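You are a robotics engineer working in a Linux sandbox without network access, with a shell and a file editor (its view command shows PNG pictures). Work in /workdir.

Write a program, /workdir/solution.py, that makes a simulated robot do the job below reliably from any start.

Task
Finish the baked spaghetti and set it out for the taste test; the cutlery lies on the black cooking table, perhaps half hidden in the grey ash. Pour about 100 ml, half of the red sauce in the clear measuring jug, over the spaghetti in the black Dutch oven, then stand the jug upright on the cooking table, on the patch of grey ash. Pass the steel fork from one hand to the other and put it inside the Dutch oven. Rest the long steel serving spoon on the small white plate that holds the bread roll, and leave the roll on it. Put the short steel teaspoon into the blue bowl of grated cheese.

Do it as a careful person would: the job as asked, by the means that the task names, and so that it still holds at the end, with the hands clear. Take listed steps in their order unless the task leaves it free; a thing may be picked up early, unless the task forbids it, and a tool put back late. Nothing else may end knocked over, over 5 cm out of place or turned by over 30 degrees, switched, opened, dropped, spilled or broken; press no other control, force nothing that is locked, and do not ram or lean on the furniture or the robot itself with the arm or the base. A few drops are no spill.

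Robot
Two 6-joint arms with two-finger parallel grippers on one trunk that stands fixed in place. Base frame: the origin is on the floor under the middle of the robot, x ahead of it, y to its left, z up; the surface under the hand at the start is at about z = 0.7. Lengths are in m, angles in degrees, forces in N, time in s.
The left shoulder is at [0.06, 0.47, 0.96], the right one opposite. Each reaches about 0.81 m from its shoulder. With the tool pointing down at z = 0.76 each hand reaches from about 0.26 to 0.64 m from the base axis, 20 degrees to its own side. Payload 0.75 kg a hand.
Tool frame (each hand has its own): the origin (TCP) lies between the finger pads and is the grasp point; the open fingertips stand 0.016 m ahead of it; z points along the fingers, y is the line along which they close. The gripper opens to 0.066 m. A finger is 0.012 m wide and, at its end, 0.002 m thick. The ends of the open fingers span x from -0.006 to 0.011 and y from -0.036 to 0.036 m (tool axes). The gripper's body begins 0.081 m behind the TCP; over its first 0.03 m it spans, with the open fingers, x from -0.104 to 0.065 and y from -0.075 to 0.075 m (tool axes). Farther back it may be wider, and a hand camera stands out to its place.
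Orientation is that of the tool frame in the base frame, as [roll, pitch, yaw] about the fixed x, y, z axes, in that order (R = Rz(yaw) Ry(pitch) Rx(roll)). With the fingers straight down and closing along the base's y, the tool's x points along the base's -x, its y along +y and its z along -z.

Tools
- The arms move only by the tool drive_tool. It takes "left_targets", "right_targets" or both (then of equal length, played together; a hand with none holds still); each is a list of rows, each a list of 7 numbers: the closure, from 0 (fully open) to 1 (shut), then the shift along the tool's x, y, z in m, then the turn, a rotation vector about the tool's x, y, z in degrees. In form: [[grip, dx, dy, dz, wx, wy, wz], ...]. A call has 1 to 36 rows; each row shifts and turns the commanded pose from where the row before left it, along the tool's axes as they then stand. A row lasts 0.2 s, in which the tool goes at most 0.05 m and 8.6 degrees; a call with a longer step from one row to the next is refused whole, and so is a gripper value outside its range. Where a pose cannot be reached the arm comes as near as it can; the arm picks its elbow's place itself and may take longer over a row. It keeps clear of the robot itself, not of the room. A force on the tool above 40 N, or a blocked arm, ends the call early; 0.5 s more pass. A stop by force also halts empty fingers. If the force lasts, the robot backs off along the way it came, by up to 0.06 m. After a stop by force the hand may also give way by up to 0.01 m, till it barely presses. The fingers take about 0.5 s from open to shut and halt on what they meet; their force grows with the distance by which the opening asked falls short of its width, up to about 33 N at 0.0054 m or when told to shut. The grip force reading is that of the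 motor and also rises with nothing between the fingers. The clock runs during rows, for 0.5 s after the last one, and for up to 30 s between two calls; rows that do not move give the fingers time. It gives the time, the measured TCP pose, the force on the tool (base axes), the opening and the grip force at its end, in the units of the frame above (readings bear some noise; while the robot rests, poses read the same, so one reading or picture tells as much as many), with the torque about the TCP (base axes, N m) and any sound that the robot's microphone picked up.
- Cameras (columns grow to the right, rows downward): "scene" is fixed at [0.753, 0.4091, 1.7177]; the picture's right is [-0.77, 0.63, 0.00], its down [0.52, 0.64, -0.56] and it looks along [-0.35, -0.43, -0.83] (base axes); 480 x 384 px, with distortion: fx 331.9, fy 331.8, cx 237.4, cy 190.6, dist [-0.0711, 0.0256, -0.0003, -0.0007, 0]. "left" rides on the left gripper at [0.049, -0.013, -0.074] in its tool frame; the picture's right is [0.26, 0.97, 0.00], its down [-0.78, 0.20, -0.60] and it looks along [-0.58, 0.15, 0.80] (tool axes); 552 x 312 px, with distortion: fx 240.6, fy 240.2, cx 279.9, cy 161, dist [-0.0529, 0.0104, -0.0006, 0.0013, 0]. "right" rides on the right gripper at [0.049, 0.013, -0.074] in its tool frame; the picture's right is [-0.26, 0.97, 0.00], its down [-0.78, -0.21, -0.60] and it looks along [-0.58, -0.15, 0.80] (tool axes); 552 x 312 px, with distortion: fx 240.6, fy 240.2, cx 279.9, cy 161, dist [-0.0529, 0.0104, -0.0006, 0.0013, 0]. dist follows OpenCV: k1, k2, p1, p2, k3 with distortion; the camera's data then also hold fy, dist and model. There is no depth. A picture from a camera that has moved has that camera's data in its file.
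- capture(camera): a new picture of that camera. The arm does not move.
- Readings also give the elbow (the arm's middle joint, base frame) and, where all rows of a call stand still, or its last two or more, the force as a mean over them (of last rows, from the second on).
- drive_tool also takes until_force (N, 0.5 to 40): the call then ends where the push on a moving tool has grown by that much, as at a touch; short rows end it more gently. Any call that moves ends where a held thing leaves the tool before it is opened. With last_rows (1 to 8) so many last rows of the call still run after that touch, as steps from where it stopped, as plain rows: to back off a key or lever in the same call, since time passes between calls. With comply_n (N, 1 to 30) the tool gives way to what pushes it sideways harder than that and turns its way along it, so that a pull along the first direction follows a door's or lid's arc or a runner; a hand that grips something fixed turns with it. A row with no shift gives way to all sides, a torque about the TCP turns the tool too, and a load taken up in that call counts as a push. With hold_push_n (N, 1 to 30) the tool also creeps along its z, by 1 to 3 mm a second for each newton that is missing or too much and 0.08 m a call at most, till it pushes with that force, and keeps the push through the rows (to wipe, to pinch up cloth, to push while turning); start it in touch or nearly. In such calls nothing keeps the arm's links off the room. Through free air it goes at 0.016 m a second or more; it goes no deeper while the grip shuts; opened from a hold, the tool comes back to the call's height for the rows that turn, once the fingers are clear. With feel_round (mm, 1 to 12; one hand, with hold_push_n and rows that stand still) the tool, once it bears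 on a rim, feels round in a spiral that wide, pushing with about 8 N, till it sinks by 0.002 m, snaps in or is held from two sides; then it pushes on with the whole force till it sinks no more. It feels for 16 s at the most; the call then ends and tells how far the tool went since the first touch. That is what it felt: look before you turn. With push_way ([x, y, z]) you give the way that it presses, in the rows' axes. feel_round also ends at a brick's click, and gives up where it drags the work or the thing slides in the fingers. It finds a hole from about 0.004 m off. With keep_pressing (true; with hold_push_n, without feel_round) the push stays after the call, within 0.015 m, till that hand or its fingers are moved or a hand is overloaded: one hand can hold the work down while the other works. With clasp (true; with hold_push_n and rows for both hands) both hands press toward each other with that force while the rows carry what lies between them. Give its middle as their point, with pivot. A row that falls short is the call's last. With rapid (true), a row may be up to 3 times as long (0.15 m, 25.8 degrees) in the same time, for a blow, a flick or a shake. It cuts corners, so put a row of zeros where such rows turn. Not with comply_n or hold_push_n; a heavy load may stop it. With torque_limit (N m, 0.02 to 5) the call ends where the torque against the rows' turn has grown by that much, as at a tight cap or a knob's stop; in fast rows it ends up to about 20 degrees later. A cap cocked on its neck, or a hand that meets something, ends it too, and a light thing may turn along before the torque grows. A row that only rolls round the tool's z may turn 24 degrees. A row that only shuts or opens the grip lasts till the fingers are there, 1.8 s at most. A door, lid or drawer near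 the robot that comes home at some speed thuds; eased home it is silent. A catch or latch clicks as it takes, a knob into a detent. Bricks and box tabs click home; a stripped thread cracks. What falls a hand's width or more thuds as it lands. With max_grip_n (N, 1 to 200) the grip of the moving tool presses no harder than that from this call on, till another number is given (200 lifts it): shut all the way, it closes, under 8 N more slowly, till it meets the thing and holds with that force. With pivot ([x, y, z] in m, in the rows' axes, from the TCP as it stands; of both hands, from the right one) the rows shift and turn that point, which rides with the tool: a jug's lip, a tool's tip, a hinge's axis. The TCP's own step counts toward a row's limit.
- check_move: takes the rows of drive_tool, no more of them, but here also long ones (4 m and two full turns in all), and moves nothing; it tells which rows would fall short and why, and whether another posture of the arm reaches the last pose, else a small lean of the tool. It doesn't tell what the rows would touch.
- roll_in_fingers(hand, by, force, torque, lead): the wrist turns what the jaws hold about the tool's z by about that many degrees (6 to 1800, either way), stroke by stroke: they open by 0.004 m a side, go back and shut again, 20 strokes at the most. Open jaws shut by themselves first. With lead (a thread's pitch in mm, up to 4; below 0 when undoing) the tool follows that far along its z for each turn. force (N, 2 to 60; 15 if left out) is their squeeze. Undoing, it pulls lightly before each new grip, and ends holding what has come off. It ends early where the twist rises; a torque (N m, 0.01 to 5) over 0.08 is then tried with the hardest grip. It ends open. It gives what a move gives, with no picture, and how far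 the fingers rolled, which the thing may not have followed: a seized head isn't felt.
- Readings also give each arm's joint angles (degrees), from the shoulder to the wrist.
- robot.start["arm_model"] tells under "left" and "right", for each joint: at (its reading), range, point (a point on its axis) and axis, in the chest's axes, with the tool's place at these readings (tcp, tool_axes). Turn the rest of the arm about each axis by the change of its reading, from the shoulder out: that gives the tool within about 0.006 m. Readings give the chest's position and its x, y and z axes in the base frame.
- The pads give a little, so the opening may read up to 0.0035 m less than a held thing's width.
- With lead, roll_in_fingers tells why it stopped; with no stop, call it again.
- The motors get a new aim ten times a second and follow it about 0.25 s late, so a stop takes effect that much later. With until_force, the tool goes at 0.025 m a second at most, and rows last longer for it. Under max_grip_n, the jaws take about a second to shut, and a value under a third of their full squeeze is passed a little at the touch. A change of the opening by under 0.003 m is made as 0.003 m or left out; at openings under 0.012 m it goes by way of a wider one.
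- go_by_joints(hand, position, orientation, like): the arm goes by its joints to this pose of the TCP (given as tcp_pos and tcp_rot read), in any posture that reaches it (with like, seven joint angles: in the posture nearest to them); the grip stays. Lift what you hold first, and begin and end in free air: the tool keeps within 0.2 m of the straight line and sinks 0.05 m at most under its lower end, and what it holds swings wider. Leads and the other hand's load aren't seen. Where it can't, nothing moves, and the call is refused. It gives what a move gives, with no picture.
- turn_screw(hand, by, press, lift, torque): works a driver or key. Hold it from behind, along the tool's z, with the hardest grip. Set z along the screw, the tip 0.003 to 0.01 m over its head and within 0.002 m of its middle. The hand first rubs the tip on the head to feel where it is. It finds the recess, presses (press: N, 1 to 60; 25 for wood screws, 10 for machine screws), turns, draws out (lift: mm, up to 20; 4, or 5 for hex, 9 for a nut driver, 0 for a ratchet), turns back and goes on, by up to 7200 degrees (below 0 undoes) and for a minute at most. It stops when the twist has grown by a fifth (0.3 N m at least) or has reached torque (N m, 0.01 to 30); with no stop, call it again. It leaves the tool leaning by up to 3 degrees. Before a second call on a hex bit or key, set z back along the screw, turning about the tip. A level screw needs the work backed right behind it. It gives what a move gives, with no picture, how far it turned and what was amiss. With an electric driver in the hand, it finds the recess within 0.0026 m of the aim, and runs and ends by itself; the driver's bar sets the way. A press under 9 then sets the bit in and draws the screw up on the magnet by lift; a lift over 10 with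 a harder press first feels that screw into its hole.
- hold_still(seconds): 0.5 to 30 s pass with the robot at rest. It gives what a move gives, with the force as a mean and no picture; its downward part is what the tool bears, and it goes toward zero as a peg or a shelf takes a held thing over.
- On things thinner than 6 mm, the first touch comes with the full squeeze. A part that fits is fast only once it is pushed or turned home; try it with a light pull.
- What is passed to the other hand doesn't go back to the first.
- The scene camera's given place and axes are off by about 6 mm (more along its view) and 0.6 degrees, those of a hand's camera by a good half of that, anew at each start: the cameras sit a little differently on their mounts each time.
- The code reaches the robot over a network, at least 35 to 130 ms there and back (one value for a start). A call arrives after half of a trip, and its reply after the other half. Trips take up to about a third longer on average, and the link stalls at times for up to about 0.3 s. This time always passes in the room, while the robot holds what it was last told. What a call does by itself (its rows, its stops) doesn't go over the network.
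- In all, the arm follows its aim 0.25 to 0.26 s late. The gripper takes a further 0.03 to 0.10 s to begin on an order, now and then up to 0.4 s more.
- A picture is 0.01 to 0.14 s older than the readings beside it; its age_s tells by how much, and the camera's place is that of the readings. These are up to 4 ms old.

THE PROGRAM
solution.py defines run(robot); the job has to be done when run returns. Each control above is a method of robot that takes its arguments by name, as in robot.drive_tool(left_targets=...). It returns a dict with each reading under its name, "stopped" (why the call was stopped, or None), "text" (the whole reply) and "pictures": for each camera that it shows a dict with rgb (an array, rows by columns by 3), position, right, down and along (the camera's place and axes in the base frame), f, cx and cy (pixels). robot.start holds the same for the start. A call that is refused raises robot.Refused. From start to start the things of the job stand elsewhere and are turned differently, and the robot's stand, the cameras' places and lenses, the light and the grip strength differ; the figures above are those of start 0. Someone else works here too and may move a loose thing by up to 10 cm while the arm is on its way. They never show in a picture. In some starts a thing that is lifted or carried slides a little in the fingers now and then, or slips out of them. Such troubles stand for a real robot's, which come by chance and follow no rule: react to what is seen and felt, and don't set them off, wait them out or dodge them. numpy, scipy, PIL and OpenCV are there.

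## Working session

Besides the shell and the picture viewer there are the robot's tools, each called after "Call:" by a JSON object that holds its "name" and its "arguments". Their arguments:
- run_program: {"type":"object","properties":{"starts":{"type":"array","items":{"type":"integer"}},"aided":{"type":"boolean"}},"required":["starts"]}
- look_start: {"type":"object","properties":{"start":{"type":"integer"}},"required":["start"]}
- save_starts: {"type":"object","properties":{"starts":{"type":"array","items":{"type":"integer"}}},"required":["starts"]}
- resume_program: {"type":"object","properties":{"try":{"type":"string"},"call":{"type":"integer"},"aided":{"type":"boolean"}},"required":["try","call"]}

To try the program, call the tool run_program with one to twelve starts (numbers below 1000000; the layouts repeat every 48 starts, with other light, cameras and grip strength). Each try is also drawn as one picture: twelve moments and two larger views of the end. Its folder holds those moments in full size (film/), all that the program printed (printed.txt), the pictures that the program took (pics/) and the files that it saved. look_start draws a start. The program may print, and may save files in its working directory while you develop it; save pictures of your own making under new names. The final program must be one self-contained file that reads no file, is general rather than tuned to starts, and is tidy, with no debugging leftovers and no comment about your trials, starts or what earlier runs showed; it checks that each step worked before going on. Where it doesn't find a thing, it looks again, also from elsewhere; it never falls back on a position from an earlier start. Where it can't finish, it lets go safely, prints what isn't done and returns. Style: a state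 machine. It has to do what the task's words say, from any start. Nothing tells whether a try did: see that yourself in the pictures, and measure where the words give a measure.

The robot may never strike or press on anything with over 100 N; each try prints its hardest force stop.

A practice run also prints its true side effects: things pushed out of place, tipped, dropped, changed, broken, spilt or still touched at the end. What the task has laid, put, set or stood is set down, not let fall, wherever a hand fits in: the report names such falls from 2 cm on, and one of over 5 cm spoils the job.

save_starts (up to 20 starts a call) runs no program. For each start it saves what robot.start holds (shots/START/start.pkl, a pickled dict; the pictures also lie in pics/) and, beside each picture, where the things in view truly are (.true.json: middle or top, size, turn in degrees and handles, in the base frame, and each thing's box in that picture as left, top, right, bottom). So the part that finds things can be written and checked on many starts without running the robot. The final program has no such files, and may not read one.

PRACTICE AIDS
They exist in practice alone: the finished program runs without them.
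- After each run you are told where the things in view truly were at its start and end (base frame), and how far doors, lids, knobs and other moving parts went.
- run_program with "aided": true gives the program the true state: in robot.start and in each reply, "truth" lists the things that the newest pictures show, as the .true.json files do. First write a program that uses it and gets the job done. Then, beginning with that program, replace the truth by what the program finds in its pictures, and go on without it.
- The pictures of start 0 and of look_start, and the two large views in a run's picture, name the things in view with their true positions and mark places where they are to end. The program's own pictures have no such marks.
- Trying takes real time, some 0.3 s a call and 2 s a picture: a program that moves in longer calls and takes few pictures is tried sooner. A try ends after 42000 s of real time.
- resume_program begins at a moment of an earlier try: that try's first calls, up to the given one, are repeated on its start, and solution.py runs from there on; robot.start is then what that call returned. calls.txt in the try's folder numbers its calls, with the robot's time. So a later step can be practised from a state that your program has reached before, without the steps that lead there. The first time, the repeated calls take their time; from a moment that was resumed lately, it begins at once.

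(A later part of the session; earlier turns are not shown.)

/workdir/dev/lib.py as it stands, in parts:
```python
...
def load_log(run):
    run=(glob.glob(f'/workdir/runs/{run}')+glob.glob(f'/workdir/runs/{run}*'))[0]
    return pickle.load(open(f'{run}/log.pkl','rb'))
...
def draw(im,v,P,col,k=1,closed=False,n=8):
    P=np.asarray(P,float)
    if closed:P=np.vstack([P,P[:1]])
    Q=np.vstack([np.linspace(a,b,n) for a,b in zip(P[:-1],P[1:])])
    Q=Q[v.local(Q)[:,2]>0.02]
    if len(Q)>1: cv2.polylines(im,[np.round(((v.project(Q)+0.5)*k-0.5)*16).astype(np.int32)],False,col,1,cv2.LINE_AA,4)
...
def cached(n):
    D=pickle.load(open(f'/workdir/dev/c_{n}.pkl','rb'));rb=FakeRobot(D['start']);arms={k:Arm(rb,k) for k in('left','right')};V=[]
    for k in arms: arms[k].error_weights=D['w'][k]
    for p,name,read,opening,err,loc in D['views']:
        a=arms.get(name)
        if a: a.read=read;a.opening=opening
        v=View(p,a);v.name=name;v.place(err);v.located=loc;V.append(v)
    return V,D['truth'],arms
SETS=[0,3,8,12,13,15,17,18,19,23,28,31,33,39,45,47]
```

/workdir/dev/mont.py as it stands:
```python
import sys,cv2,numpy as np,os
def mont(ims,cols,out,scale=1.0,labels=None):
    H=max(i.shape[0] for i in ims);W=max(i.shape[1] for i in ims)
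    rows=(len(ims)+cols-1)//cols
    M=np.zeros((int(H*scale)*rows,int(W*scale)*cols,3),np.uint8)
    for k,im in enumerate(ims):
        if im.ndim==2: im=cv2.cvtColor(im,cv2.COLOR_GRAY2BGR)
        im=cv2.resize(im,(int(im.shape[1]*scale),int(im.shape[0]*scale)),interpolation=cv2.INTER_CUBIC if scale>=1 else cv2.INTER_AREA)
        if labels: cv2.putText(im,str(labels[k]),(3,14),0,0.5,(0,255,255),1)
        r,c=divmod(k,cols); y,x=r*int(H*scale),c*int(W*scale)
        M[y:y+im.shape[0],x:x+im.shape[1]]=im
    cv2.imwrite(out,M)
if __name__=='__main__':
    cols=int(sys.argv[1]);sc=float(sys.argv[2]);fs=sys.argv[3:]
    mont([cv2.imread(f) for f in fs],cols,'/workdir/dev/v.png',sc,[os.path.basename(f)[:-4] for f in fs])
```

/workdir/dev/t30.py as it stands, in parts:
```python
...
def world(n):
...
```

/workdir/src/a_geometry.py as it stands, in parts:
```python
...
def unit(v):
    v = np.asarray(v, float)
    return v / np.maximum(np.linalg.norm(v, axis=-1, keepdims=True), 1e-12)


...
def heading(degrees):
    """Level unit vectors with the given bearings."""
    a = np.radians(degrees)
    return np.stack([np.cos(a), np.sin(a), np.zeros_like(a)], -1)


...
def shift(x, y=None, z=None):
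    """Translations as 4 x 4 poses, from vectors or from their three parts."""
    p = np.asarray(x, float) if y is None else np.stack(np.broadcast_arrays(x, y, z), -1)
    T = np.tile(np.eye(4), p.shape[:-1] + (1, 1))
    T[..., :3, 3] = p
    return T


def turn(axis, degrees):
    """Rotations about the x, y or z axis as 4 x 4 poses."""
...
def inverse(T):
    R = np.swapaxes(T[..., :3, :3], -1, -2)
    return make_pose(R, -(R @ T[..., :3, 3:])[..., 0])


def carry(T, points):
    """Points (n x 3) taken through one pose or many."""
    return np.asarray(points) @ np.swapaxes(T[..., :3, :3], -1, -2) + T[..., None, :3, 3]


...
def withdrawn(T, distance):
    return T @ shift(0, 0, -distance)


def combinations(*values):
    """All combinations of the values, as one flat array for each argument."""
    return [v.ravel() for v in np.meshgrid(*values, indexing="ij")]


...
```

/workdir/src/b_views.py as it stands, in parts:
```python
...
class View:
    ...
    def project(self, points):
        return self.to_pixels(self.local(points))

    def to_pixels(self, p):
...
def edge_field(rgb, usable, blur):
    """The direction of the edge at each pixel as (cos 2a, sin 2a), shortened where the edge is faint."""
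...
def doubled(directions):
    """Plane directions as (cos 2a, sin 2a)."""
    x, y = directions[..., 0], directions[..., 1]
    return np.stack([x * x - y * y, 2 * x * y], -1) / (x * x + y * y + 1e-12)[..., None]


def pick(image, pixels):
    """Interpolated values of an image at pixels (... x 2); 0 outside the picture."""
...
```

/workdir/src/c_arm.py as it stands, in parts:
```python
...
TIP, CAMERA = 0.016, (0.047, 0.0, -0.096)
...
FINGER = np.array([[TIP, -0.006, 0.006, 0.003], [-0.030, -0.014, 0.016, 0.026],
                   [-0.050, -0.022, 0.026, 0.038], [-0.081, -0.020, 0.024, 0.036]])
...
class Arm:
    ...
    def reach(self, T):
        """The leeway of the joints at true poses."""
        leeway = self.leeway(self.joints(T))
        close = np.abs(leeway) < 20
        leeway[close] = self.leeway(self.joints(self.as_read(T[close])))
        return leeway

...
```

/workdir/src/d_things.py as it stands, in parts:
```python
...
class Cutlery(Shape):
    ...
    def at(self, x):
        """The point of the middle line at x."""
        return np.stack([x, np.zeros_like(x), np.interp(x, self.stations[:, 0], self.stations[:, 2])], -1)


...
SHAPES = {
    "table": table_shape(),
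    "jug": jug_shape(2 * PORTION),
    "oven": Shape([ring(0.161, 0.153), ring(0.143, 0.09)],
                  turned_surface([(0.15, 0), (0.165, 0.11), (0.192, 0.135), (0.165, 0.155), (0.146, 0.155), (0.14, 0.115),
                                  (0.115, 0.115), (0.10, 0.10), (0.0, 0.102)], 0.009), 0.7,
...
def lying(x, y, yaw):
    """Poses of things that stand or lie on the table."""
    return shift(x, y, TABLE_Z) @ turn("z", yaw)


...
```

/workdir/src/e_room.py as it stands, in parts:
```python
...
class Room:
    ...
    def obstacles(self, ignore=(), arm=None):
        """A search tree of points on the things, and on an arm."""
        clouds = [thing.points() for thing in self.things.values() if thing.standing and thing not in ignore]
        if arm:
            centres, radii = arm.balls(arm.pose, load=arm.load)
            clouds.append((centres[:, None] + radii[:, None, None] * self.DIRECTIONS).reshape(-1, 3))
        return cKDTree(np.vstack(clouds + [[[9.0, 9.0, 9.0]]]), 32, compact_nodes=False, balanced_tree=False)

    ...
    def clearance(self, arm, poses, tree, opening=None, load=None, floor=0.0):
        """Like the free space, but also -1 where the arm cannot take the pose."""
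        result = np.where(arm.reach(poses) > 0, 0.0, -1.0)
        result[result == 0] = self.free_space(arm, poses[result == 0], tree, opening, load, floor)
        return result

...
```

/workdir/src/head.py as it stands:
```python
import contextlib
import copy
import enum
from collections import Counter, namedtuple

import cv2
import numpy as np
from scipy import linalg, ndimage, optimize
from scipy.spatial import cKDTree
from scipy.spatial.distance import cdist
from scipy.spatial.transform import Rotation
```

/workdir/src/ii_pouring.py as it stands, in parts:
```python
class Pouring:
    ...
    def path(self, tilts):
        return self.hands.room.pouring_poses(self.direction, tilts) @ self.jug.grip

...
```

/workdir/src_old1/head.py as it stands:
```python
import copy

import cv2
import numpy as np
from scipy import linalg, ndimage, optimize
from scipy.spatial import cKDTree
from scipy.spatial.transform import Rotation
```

View /workdir/dev/v.png

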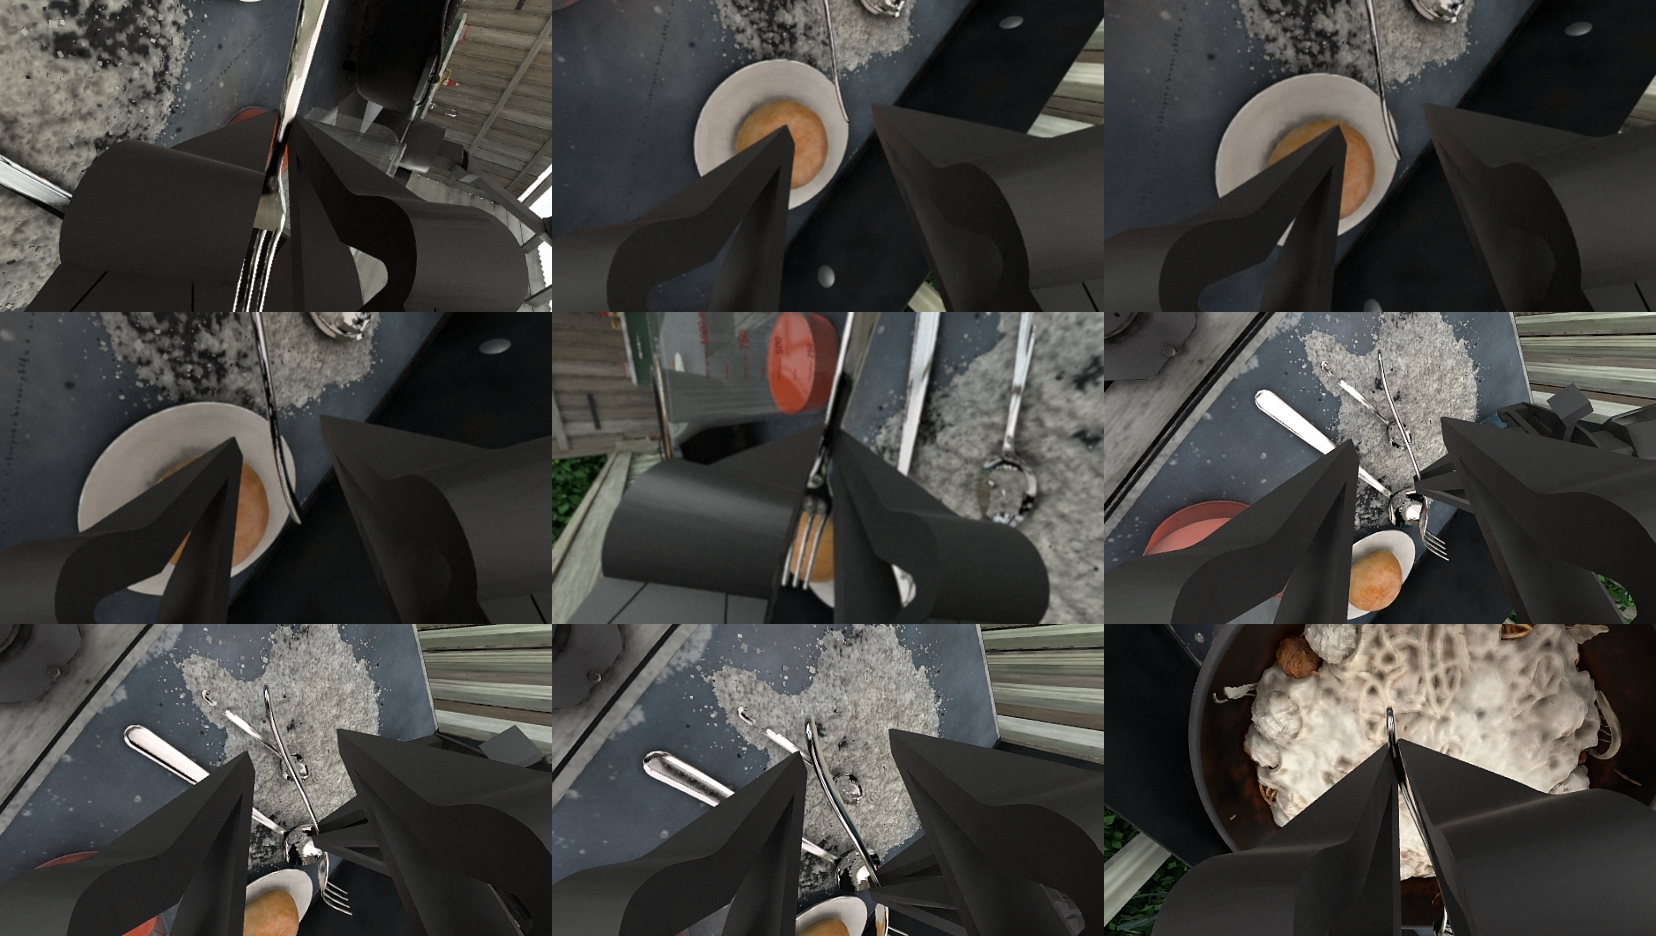

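```bash
cd /workdir && export OMP_NUM_THREADS=1 OPENBLAS_NUM_THREADS=1 && python3 - <<'E'
import sys;sys.path.insert(0,'dev')
from lib import *
for run in ('012_start0','012_start23'):
    log=load_log(run)
    for k in range(62,min(72,len(log))):
        n,a,r=log[k]
        if 'left_tcp_pos' in r: print(k,n[:5],[x[:5] for x in a][:1],r['right_gripper_width'],r['right_grip_force'],r['left_gripper_width'],np.array(r['right_tcp_pos'])*1e3,r['right_force'],np.array(r['left_tcp_pos'])*1e3,r['left_force'])
print(log[67][2]['text'])
print(log[67][2].keys())
E
```

```text
62 drive ['right'] 0.034 0.2 0.0061 [433.2  48.1 812.1] [-12.1, -17.5, 4.0] [367.6  98.5 813.1] [3.9, -1.7, -6.3]
64 drive ['right'] 0.0 32.6 0.0061 [434.4  51.6 815.4] [-6.3, -6.9, 4.2] [366.3  97.4 813.3] [2.1, -3.5, -7.8]
65 hold_ ['secon'] 0.0 32.9 0.0061 [434.4  51.7 815.4] [-5.9, -6.3, 4.4] [366.2  97.4 813.5] [3.2, -3.3, -8.3]
66 drive ['right'] 0.034 0.0 0.0061 [434.   52.1 815.4] [-4.5, -4.9, 4.3] [366.3  97.3 813.7] [3.3, -2.2, -6.4]
62 drive ['right'] 0.034 0.1 0.0059 [361.  113.9 815. ] [-11.1, -22.4, 2.2] [443.   89.2 812.6] [3.3, -1.4, -3.4]
63 drive ['right'] 0.034 0.0 0.0059 [361.7 116.1 816.1] [-11.5, -21.8, 2.3] [443.   89.2 812.8] [4.7, -2.7, -3.3]
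65 drive ['right'] 0.034 0.1 0.0059 [361.3 113.7 811.4] [11.0, 21.0, -3.6] [443.1  89.1 813. ] [3.1, -1.8, -4.5]
66 drive ['right'] 0.034 0.1 0.0059 [361.5 113.3 811.4] [8.5, 18.3, -7.4] [443.1  89.1 813.1] [2.6, -1.9, -2.2]
67 drive ['right'] 0.034 0.0 0.0059 [360.9 113.1 814.3] [12.4, 22.3, -7.9] [443.2  88.9 813.2] [2.7, -1.5, -3.8]
68 drive ['right'] 0.034 0.1 0.0059 [360.9 112.7 815.8] [-0.7, -2.6, -9.4] [443.2  88.9 813.3] [3.2, -1.2, -3.3]
69 drive ['right'] 0.0023 33.1 0.0059 [360.9 112.7 816.3] [2.5, 6.2, -2.5] [443.5  89.  813.6] [2.7, -1.1, -2.2]
70 hold_ ['secon'] 0.0023 32.9 0.0059 [361.  112.9 816.6] [2.3, 6.8, -3.6] [443.5  88.9 814. ] [3.3, -0.6, -1.8]
71 drive ['left_'] 0.0023 33.1 0.0279 [361.  112.9 817.1] [4.5, 6.5, -2.9] [443.6  88.9 814.2] [4.1, -0.8, -3.4]
clock: 140.2
left_tcp_pos: [0.4432, 0.0889, 0.8132]
left_tcp_rot: [-125.5, 2.1, 157.5]
left_force: [2.7, -1.5, -3.8]
left_ft_torque: [0.04, 0.07, -0.07]
left_gripper_width: 0.0059
left_grip_force: 33.3
left_joint angles: [27.4, 48.0, 0.0, 80.6, 63.9, 64.3, -33.2]
left_elbow: [0.2929, 0.349, 1.116]
right_tcp_pos: [0.3609, 0.1131, 0.8143]
right_tcp_rot: [143.3, 0.9, 156.1]
right_force: [12.4, 22.3, -7.9]
right_ft_torque: [0.38, -0.3, 0.06]
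right_gripper_width: 0.034
right_grip_force: 0.0
right_joint angles: [62.2, 49.9, 0.0, 66.4, 3.8, 27.1, 82.9]
right_elbow: [0.185, -0.233, 1.1082]
right joints allow a turn about the tool's z of: [90.0, -260.0]
chest position: [-0.0001, -0.0, 0.96]
chest axes: [[1.0, 0.0, 0.0], [0.0, 1.0, 0.0], [0.0, 0.0, 1.0]]
dict_keys(['stopped', 'text', 'clock', 'left_tcp_pos', 'left_tcp_rot', 'left_force', 'left_ft_torque', 'left_gripper_width', 'left_grip_force', 'left_joint angles', 'left_elbow', 'right_tcp_pos', 'right_tcp_rot', 'right_force', 'right_ft_torque', 'right_gripper_width', 'right_grip_force', 'right_joint angles', 'right_elbow', "right joints allow a turn about the tool's z of", 'chest position', 'chest axes', 'truth', 'pictures'])
```

```bash
cd /workdir && export OMP_NUM_THREADS=1 OPENBLAS_NUM_THREADS=1 && cat > dev/t38.py <<'E'
from lib import *
ims=[]
for n in (0,3,8,12):
    V,T,arms=cached(n)
    for name in ('left','right'):
        W=[v for v in V if v.name==name];v=W[0]
        m=np.percentile([w.rgb for w in W],75,axis=0).astype(np.uint8)
        im=cv2.resize((np.sqrt(m[...,::-1]/255.)*300).clip(0,255).astype(np.uint8),None,fx=2,fy=2,interpolation=cv2.INTER_CUBIC)
        for side in(-1,1):
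            for k in (1,2):
                draw(im,v,carry(v.true_tool,np.c_[FINGER[:,k],np.full(4,side*.033),FINGER[:,0]]),(0,255,0),2)
            draw(im,v,carry(v.true_tool,[[-.006,side*.033,TIP],[.006,side*.033,TIP]]),(0,0,255),2)
        ims.append(im[140:624,130:990])
mont(ims[:4],2,'dev/v.png',1)
E
python3 dev/t38.py
```

```text
(no output)
```

View /workdir/dev/v.png

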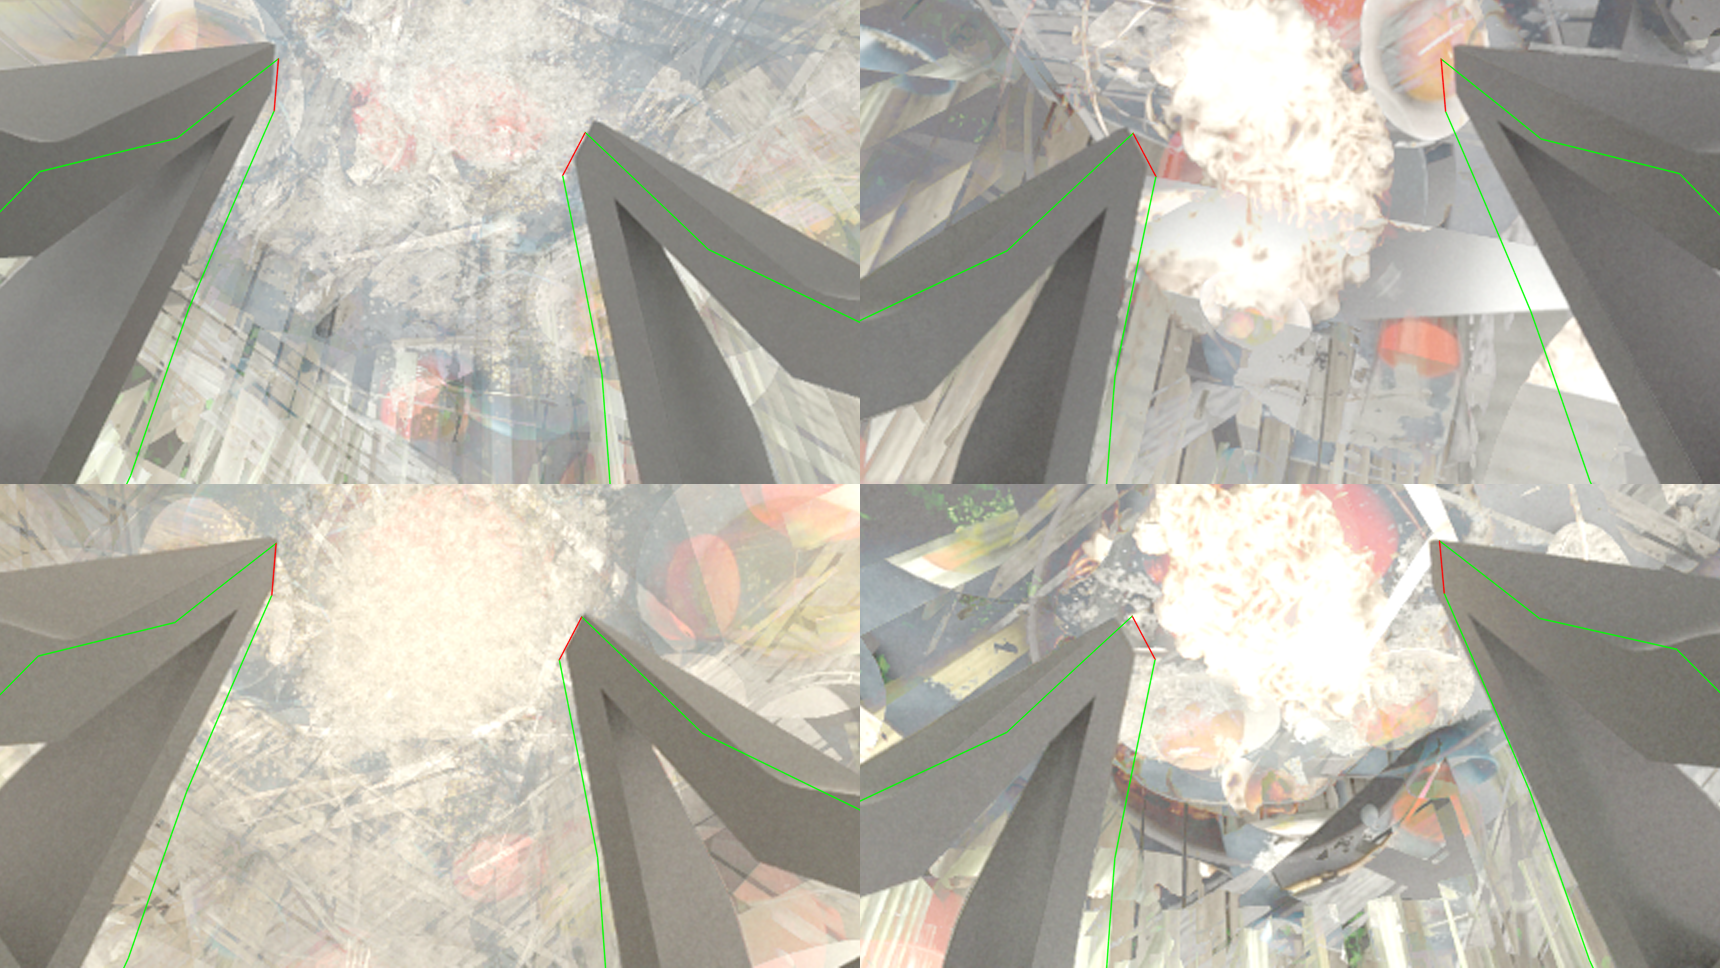

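```bash
cd /workdir && export OMP_NUM_THREADS=1 OPENBLAS_NUM_THREADS=1 && cat > dev/t39.py <<'E'
from lib import *
D=[]
for n in SETS:
    V,T,arms=cached(n)
    for name in ('left','right'):
        W=[v for v in V if v.name==name];v=W[0]
        F=np.mean([edge_field(w.rgb,np.float32(1),.6) for w in W],0)
        D.append((v,[F,cv2.GaussianBlur(F,(0,0),1.2),cv2.GaussianBlur(F,(0,0),2.5)],np.percentile([w.rgb for w in W],75,axis=0)))
# corners (x,t,z): tip top outer, outer end, tip top inner, tip low inner, inner low end
m=np.array([.0055,.002, .016,.024, -.0055,-.016])
def lines(m):
    L=[[[m[0],m[1],TIP],[m[2],m[3],-.02]],[[m[0],0,TIP],[m[4],0,TIP]],[[m[4],0,TIP],[m[5],0,-.03]]]
    P=[];Tn=[]
    for s in(-1,1):
        for (a,b),k in zip(L,(24,12,30)):
            a,b=(np.array([p[0],s*(.033+p[1]),p[2]]) for p in(a,b));P.append(np.linspace(a,b,k+2)[1:-1]);Tn.append(np.tile(unit(b-a),(k,1)))
    return np.vstack(P),np.vstack(Tn)
def score(v,F,m,d):
    P,Tn=lines(m);P=carry(inverse(v.mount),(P+d[:,None]).reshape(-1,3)).reshape(len(d),-1,3);Tn=Tn@v.mount[:3,:3]
    a=v.to_pixels(P);b=v.to_pixels(P+.002*Tn);return (pick(F,a)*doubled(b-a)).sum(-1).mean(-1)
def fit(v,Fs,m):
    d=np.zeros(3)
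    for step,n,F in((.0015,6,Fs[2]),(.0006,3,Fs[1]),(.0002,3,Fs[0])):
        s=np.arange(-n,n+1)*step;c=d+np.stack(combinations(s,s,s),-1);sc=score(v,F,m,c);d=c[sc.argmax()]
    return d,sc.max()
for it in range(5):
    ds=np.array([fit(v,Fs,m)[0] for v,Fs,_ in D])
    f=lambda x:-np.mean([score(v,Fs[2 if it==0 else 1 if it<3 else 0],x[:6],d[None]+[x[6],0,x[7]])[0] for (v,Fs,_),d in zip(D,ds)])
    x0=np.r_[m,0,0];o=optimize.minimize(f,x0,method='Nelder-Mead',options=dict(initial_simplex=np.vstack([x0,x0+np.eye(8)*.0015]),maxfev=300));m=o.x[:6]
    print(m*1e3,o.x[6:]*1e3,round(o.fun,3),'mean',ds.mean(0)*1e3,'sd',ds.std(0)*1e3)
R=[fit(v,Fs,m) for v,Fs,_ in D];print(np.array([r[0] for r in R]).T*1e3);print(np.array([r[1] for r in R])*10)
ims=[]
for (v,Fs,p),(d,s) in list(zip(D,R))[:4]:
    im=cv2.resize((np.sqrt(p[...,::-1]/255.)*300).clip(0,255).astype(np.uint8),None,fx=2,fy=2,interpolation=cv2.INTER_CUBIC)
    for q in (v.project(carry(v.true_tool,lines(m)[0]+d))+.5)*2: cv2.circle(im,tuple(q.astype(int)),1,(0,0,255),-1)
    ims.append(im[140:624,130:990])
mont(ims,2,'dev/v.png',.8)
E
python3 dev/t39.py
```

```text
[  2.3   6.1  12.6  14.3  -5.2 -13.6] [0.6 8.5] -0.288 mean [ 3.4  0.  -6.9] sd [2.6 2.8 3.9]
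[  4.    3.2  12.9  13.9  -4.8 -13.6] [-0.4 -0.3] -0.531 mean [ 3.5 -0.   0.3] sd [2.6 2.8 3.8]
[  4.    3.2  13.   13.9  -4.8 -13.6] [-0. -0.] -0.532 mean [ 3.1 -0.   0. ] sd [2.6 2.8 3.8]
[  4.1   3.1  12.9  13.9  -4.8 -14. ] [ 0. -0.] -0.702 mean [ 3.1 -0.   0. ] sd [2.6 2.8 3.8]
[  4.2   2.9  12.9  14.   -4.8 -14.1] [ 0. -0.] -0.704 mean [ 3.2 -0.  -0.1] sd [2.6 2.7 3.9]
[[ 5.1  4.9  2.1  2.8  5.1  4.3  3.2  4.3  3.4  6.   4.1  6.6  7.3 -2.4  5.8  4.7  0.9  3.   3.2  4.5  2.8  1.5  2.5  2.3  8.2  0.2  0.   5.4  0.9  3.  -3.4 -0.2]
 [-0.4  1.9  0.  -2.3 -1.1  0.7 -0.9 -2.3 -3.   0.5  1.5 -2.8 -0.4 -1.5  0.   6.9 -1.5  1.1 -2.6  7.7 -4.1  0.5 -1.9 -2.8  1.5 -0.4 -1.1  5.2 -3.4  3.  -0.7  1.9]
 [-1.6 -3.6  0.5 -2.  -3.8  3.3 -1.1  2.2 -3.4  1.2  1.4 -3.4 -0.5  3.7 -1.7 -3.  -1.6  4.4 -1.7 -8.6 -1.1  2.3 -1.4  1.  -6.3  6.6  0.  -6.6  9.4  3.4  3.3  5.4]]
[7.1 6.  6.7 6.  7.6 6.9 6.8 6.8 7.4 6.3 7.1 4.6 7.5 6.7 6.  6.  7.6 7.3 7.7 8.2 8.3 7.8 7.3 5.8 6.9 6.7 7.6 8.4 8.6 7.4 7.  7.6]
```

View /workdir/dev/v.png

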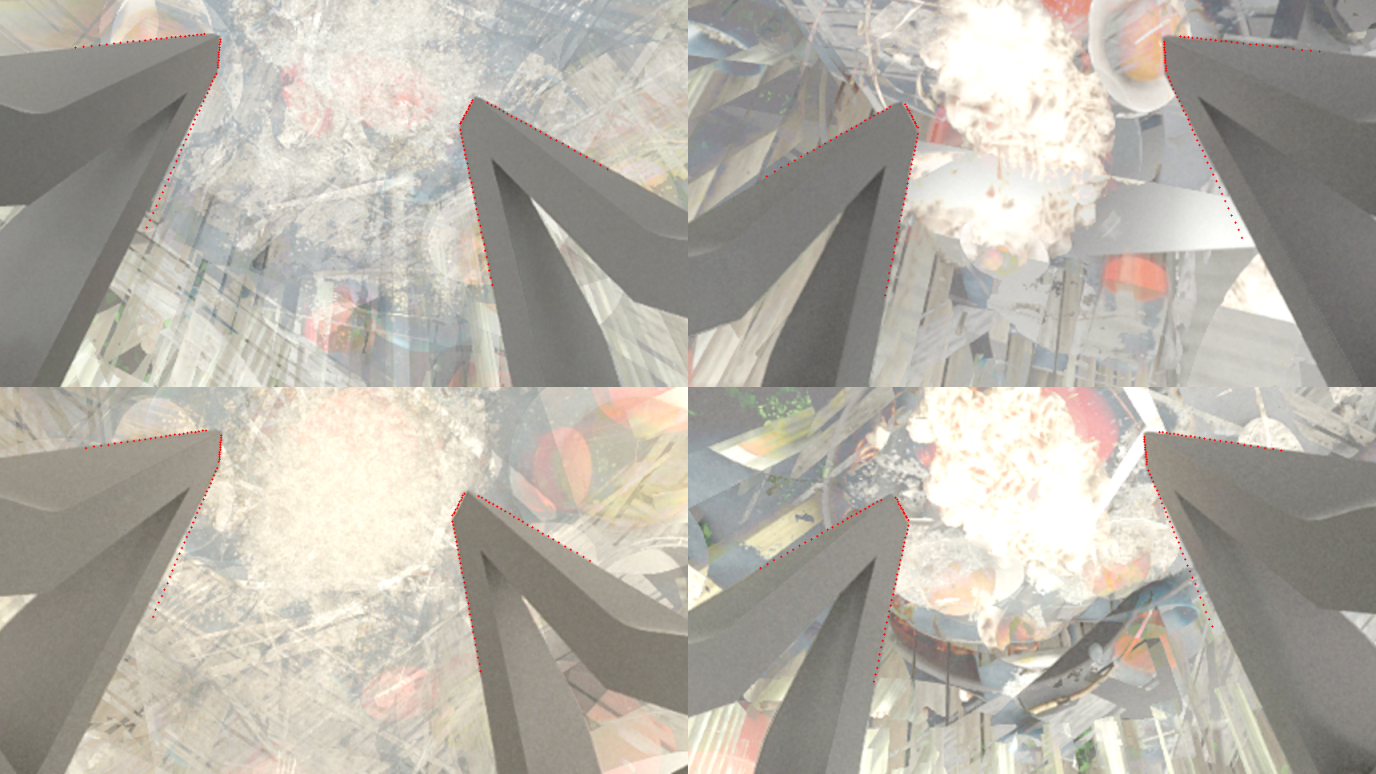

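```bash
cd /workdir && export OMP_NUM_THREADS=1 OPENBLAS_NUM_THREADS=1 && sed -e 's/m=np.array(\[.0055,.002, .016,.024, -.0055,-.016\])/m=np.array([.0074,.003,.016,.014,-.0016,-.009,.002])/' -e 's/\[m\[5\],0,-.03\]/[m[5],m[6],-.03]/' -e 's/x\[:6\],d\[None\]+\[x\[6\],0,x\[7\]\]/x,d[None]/' -e 's/x0=np.r_\[m,0,0\]/x0=m/' -e 's/np.eye(8)/np.eye(7)/' -e 's/m=o.x\[:6\]/m=o.x/' -e 's/o.x\[6:\]\*1e3,//' -e 's/    f=lambda x/    ds-=ds.mean(0)*(it in (1,2,3))\n    f=lambda x/' dev/t39.py > dev/t40.py && python3 dev/t40.py
```

```text
[  6.5   4.8  15.4  16.4  -0.9 -16.    3.8] -0.345 mean [-0.8  0.   2.2] sd [2.6 2.6 3.8]
[  6.7   4.9  15.1  17.   -2.  -17.8   4.1] -0.582 mean [ 0.  0. -0.] sd [2.6 2.6 3.9]
[  6.8   4.6  15.1  16.9  -2.  -18.    4.2] -0.587 mean [ 0. -0. -0.] sd [2.7 2.7 4. ]
[  6.9   4.5  15.2  16.8  -2.  -18.2   4.3] -0.813 mean [-0. -0. -0.] sd [2.7 2.7 4. ]
[  7.    4.   15.3  16.4  -2.1 -18.3   4.3] -0.814 mean [ 0. -0. -0.] sd [2.7 2.7 4. ]
[[ 2.1  1.9 -0.9 -0.4  1.9  1.3  0.   1.1  0.   3.   0.9  3.8  4.1 -5.6  2.4  1.5 -2.4  0.   0.   1.3 -0.4 -1.7 -0.9 -0.7  5.4 -3.2 -3.4  2.1 -2.3 -0.2 -6.9 -3.6]
 [-0.2  1.5  0.2 -2.6 -0.7  0.4 -0.6 -2.8 -2.8  0.2  1.9 -3.2  0.  -1.7  0.6  6.7 -1.1  0.8 -2.4  7.5 -3.9  0.2 -1.5 -3.   1.7 -0.9 -0.9  4.9 -3.2  2.6 -0.2  1.5]
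 [-1.9 -4.   0.1 -2.  -3.6  3.  -1.   2.7 -3.   1.1  1.6 -4.4 -0.1  3.7 -0.8 -2.8 -1.4  4.1 -1.7 -8.6 -0.9  2.3 -0.8  0.5 -6.9  7.3  0.3 -6.3  9.7  3.6  4.1  5.9]]
[7.6 7.2 8.1 7.7 9.1 8.3 7.9 8.3 7.7 8.  7.8 6.1 9.  8.  7.3 6.8 8.6 8.7 8.  8.4 8.8 9.  8.1 6.5 9.4 7.9 8.7 9.6 9.8 7.6 8.2 8.4]
```

View /workdir/dev/v.png

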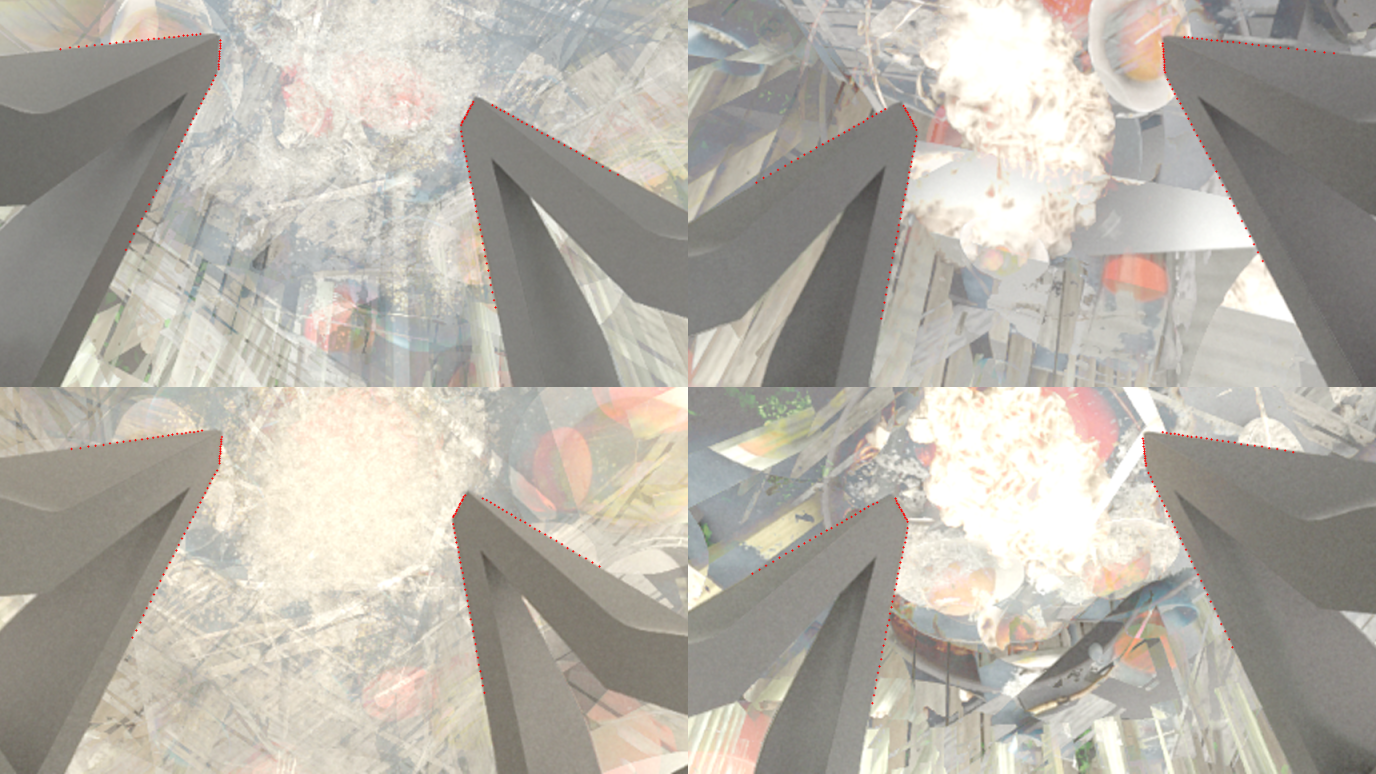

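```bash
cd /workdir && export OMP_NUM_THREADS=1 OPENBLAS_NUM_THREADS=1 && cat > dev/t41.py <<'E'
from t30 import *
for n in (0,23):
  P,sp,cov=world(n);L,R=P.arms;F=P.things['fork'];P.things['jug'].pose=lying(*sp[cov.argmax()][:2],0);F.pose=None
  x,lean,flip=combinations((-.05,-.065),(-35,-18,0,18,35),(0,180))
  TG=shift(SHAPES['fork'].at(x))@turn('y',lean)@turn('z',flip)@shift(0,0,-.003)
  X,Y,Z,yaw,roll,pitch=combinations((.26,.32,.38,.44),(-.08,0,.08),np.arange(.84,1.2,.05),np.r_[-30:31:15,150:211:15],(70,90,110),(0,))
  poses=shift(X,Y,Z)@turn('z',yaw)@turn('y',pitch)@turn('x',-roll*np.sign(heading(yaw)[:,0]))
  tree=P.obstacles()
  for gl in (-18,0,18,35):
    for gf in (0,180):
        g=shift(SHAPES['fork'].at(np.array(-.008)))@turn('y',180+gl)@turn('z',gf)@shift(0,0,-.008)
        ok=(P.clearance(L,poses@g,tree)>.025)&(L.reach(poses@g)>5)&(L.reach(withdrawn(poses@g,.06))>2);out=[]
        for k,t in enumerate(TG):
            q=poses[ok]@t;good=(P.clearance(R,q,tree)>.025)&(R.reach(q)>5)&(R.reach(withdrawn(q,.06))>2)
            if good.any(): out.append((Z[ok][good].min(),abs(lean[k]),lean[k],flip[k],good.sum()))
        print(n,gl,gf,ok.sum(),len(out),[tuple(np.round(o,2).tolist()) for o in sorted(out)[:2]])
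E
python3 dev/t41.py
```

```text
0 -18 0 1270 20 [(0.94, 0.0, 0.0, 0.0, 628.0), (0.94, 0.0, 0.0, 0.0, 650.0)]
0 -18 180 1401 20 [(0.89, 35.0, 35.0, 0.0, 696.0), (0.94, 0.0, 0.0, 0.0, 731.0)]
0 0 0 1296 20 [(0.89, 35.0, -35.0, 180.0, 807.0), (0.89, 35.0, -35.0, 180.0, 811.0)]
0 0 180 1311 20 [(0.89, 35.0, -35.0, 180.0, 787.0), (0.89, 35.0, -35.0, 180.0, 791.0)]
0 18 0 1424 20 [(0.89, 35.0, -35.0, 180.0, 861.0), (0.94, 0.0, 0.0, 0.0, 733.0)]
0 18 180 1292 20 [(0.94, 0.0, 0.0, 0.0, 641.0), (0.94, 0.0, 0.0, 0.0, 662.0)]
0 35 0 1299 20 [(0.89, 35.0, -35.0, 180.0, 773.0), (0.94, 0.0, 0.0, 0.0, 670.0)]
0 35 180 1123 20 [(0.89, 35.0, -35.0, 180.0, 654.0), (0.94, 0.0, 0.0, 0.0, 549.0)]
23 -18 0 1346 20 [(0.84, 18.0, -18.0, 0.0, 829.0), (0.84, 18.0, -18.0, 0.0, 859.0)]
23 -18 180 1478 20 [(0.84, 18.0, -18.0, 180.0, 924.0), (0.84, 35.0, -35.0, 180.0, 873.0)]
23 0 0 1397 20 [(0.84, 0.0, 0.0, 180.0, 775.0), (0.84, 0.0, 0.0, 180.0, 781.0)]
23 0 180 1403 20 [(0.84, 18.0, -18.0, 180.0, 853.0), (0.89, 0.0, 0.0, 0.0, 842.0)]
23 18 0 1507 20 [(0.84, 18.0, 18.0, 180.0, 826.0), (0.89, 0.0, 0.0, 0.0, 904.0)]
23 18 180 1363 20 [(0.84, 18.0, 18.0, 180.0, 768.0), (0.89, 0.0, 0.0, 0.0, 807.0)]
23 35 0 1377 20 [(0.89, 0.0, 0.0, 0.0, 830.0), (0.89, 0.0, 0.0, 0.0, 846.0)]
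23 35 180 1142 20 [(0.89, 0.0, 0.0, 0.0, 661.0), (0.89, 0.0, 0.0, 0.0, 668.0)]
```

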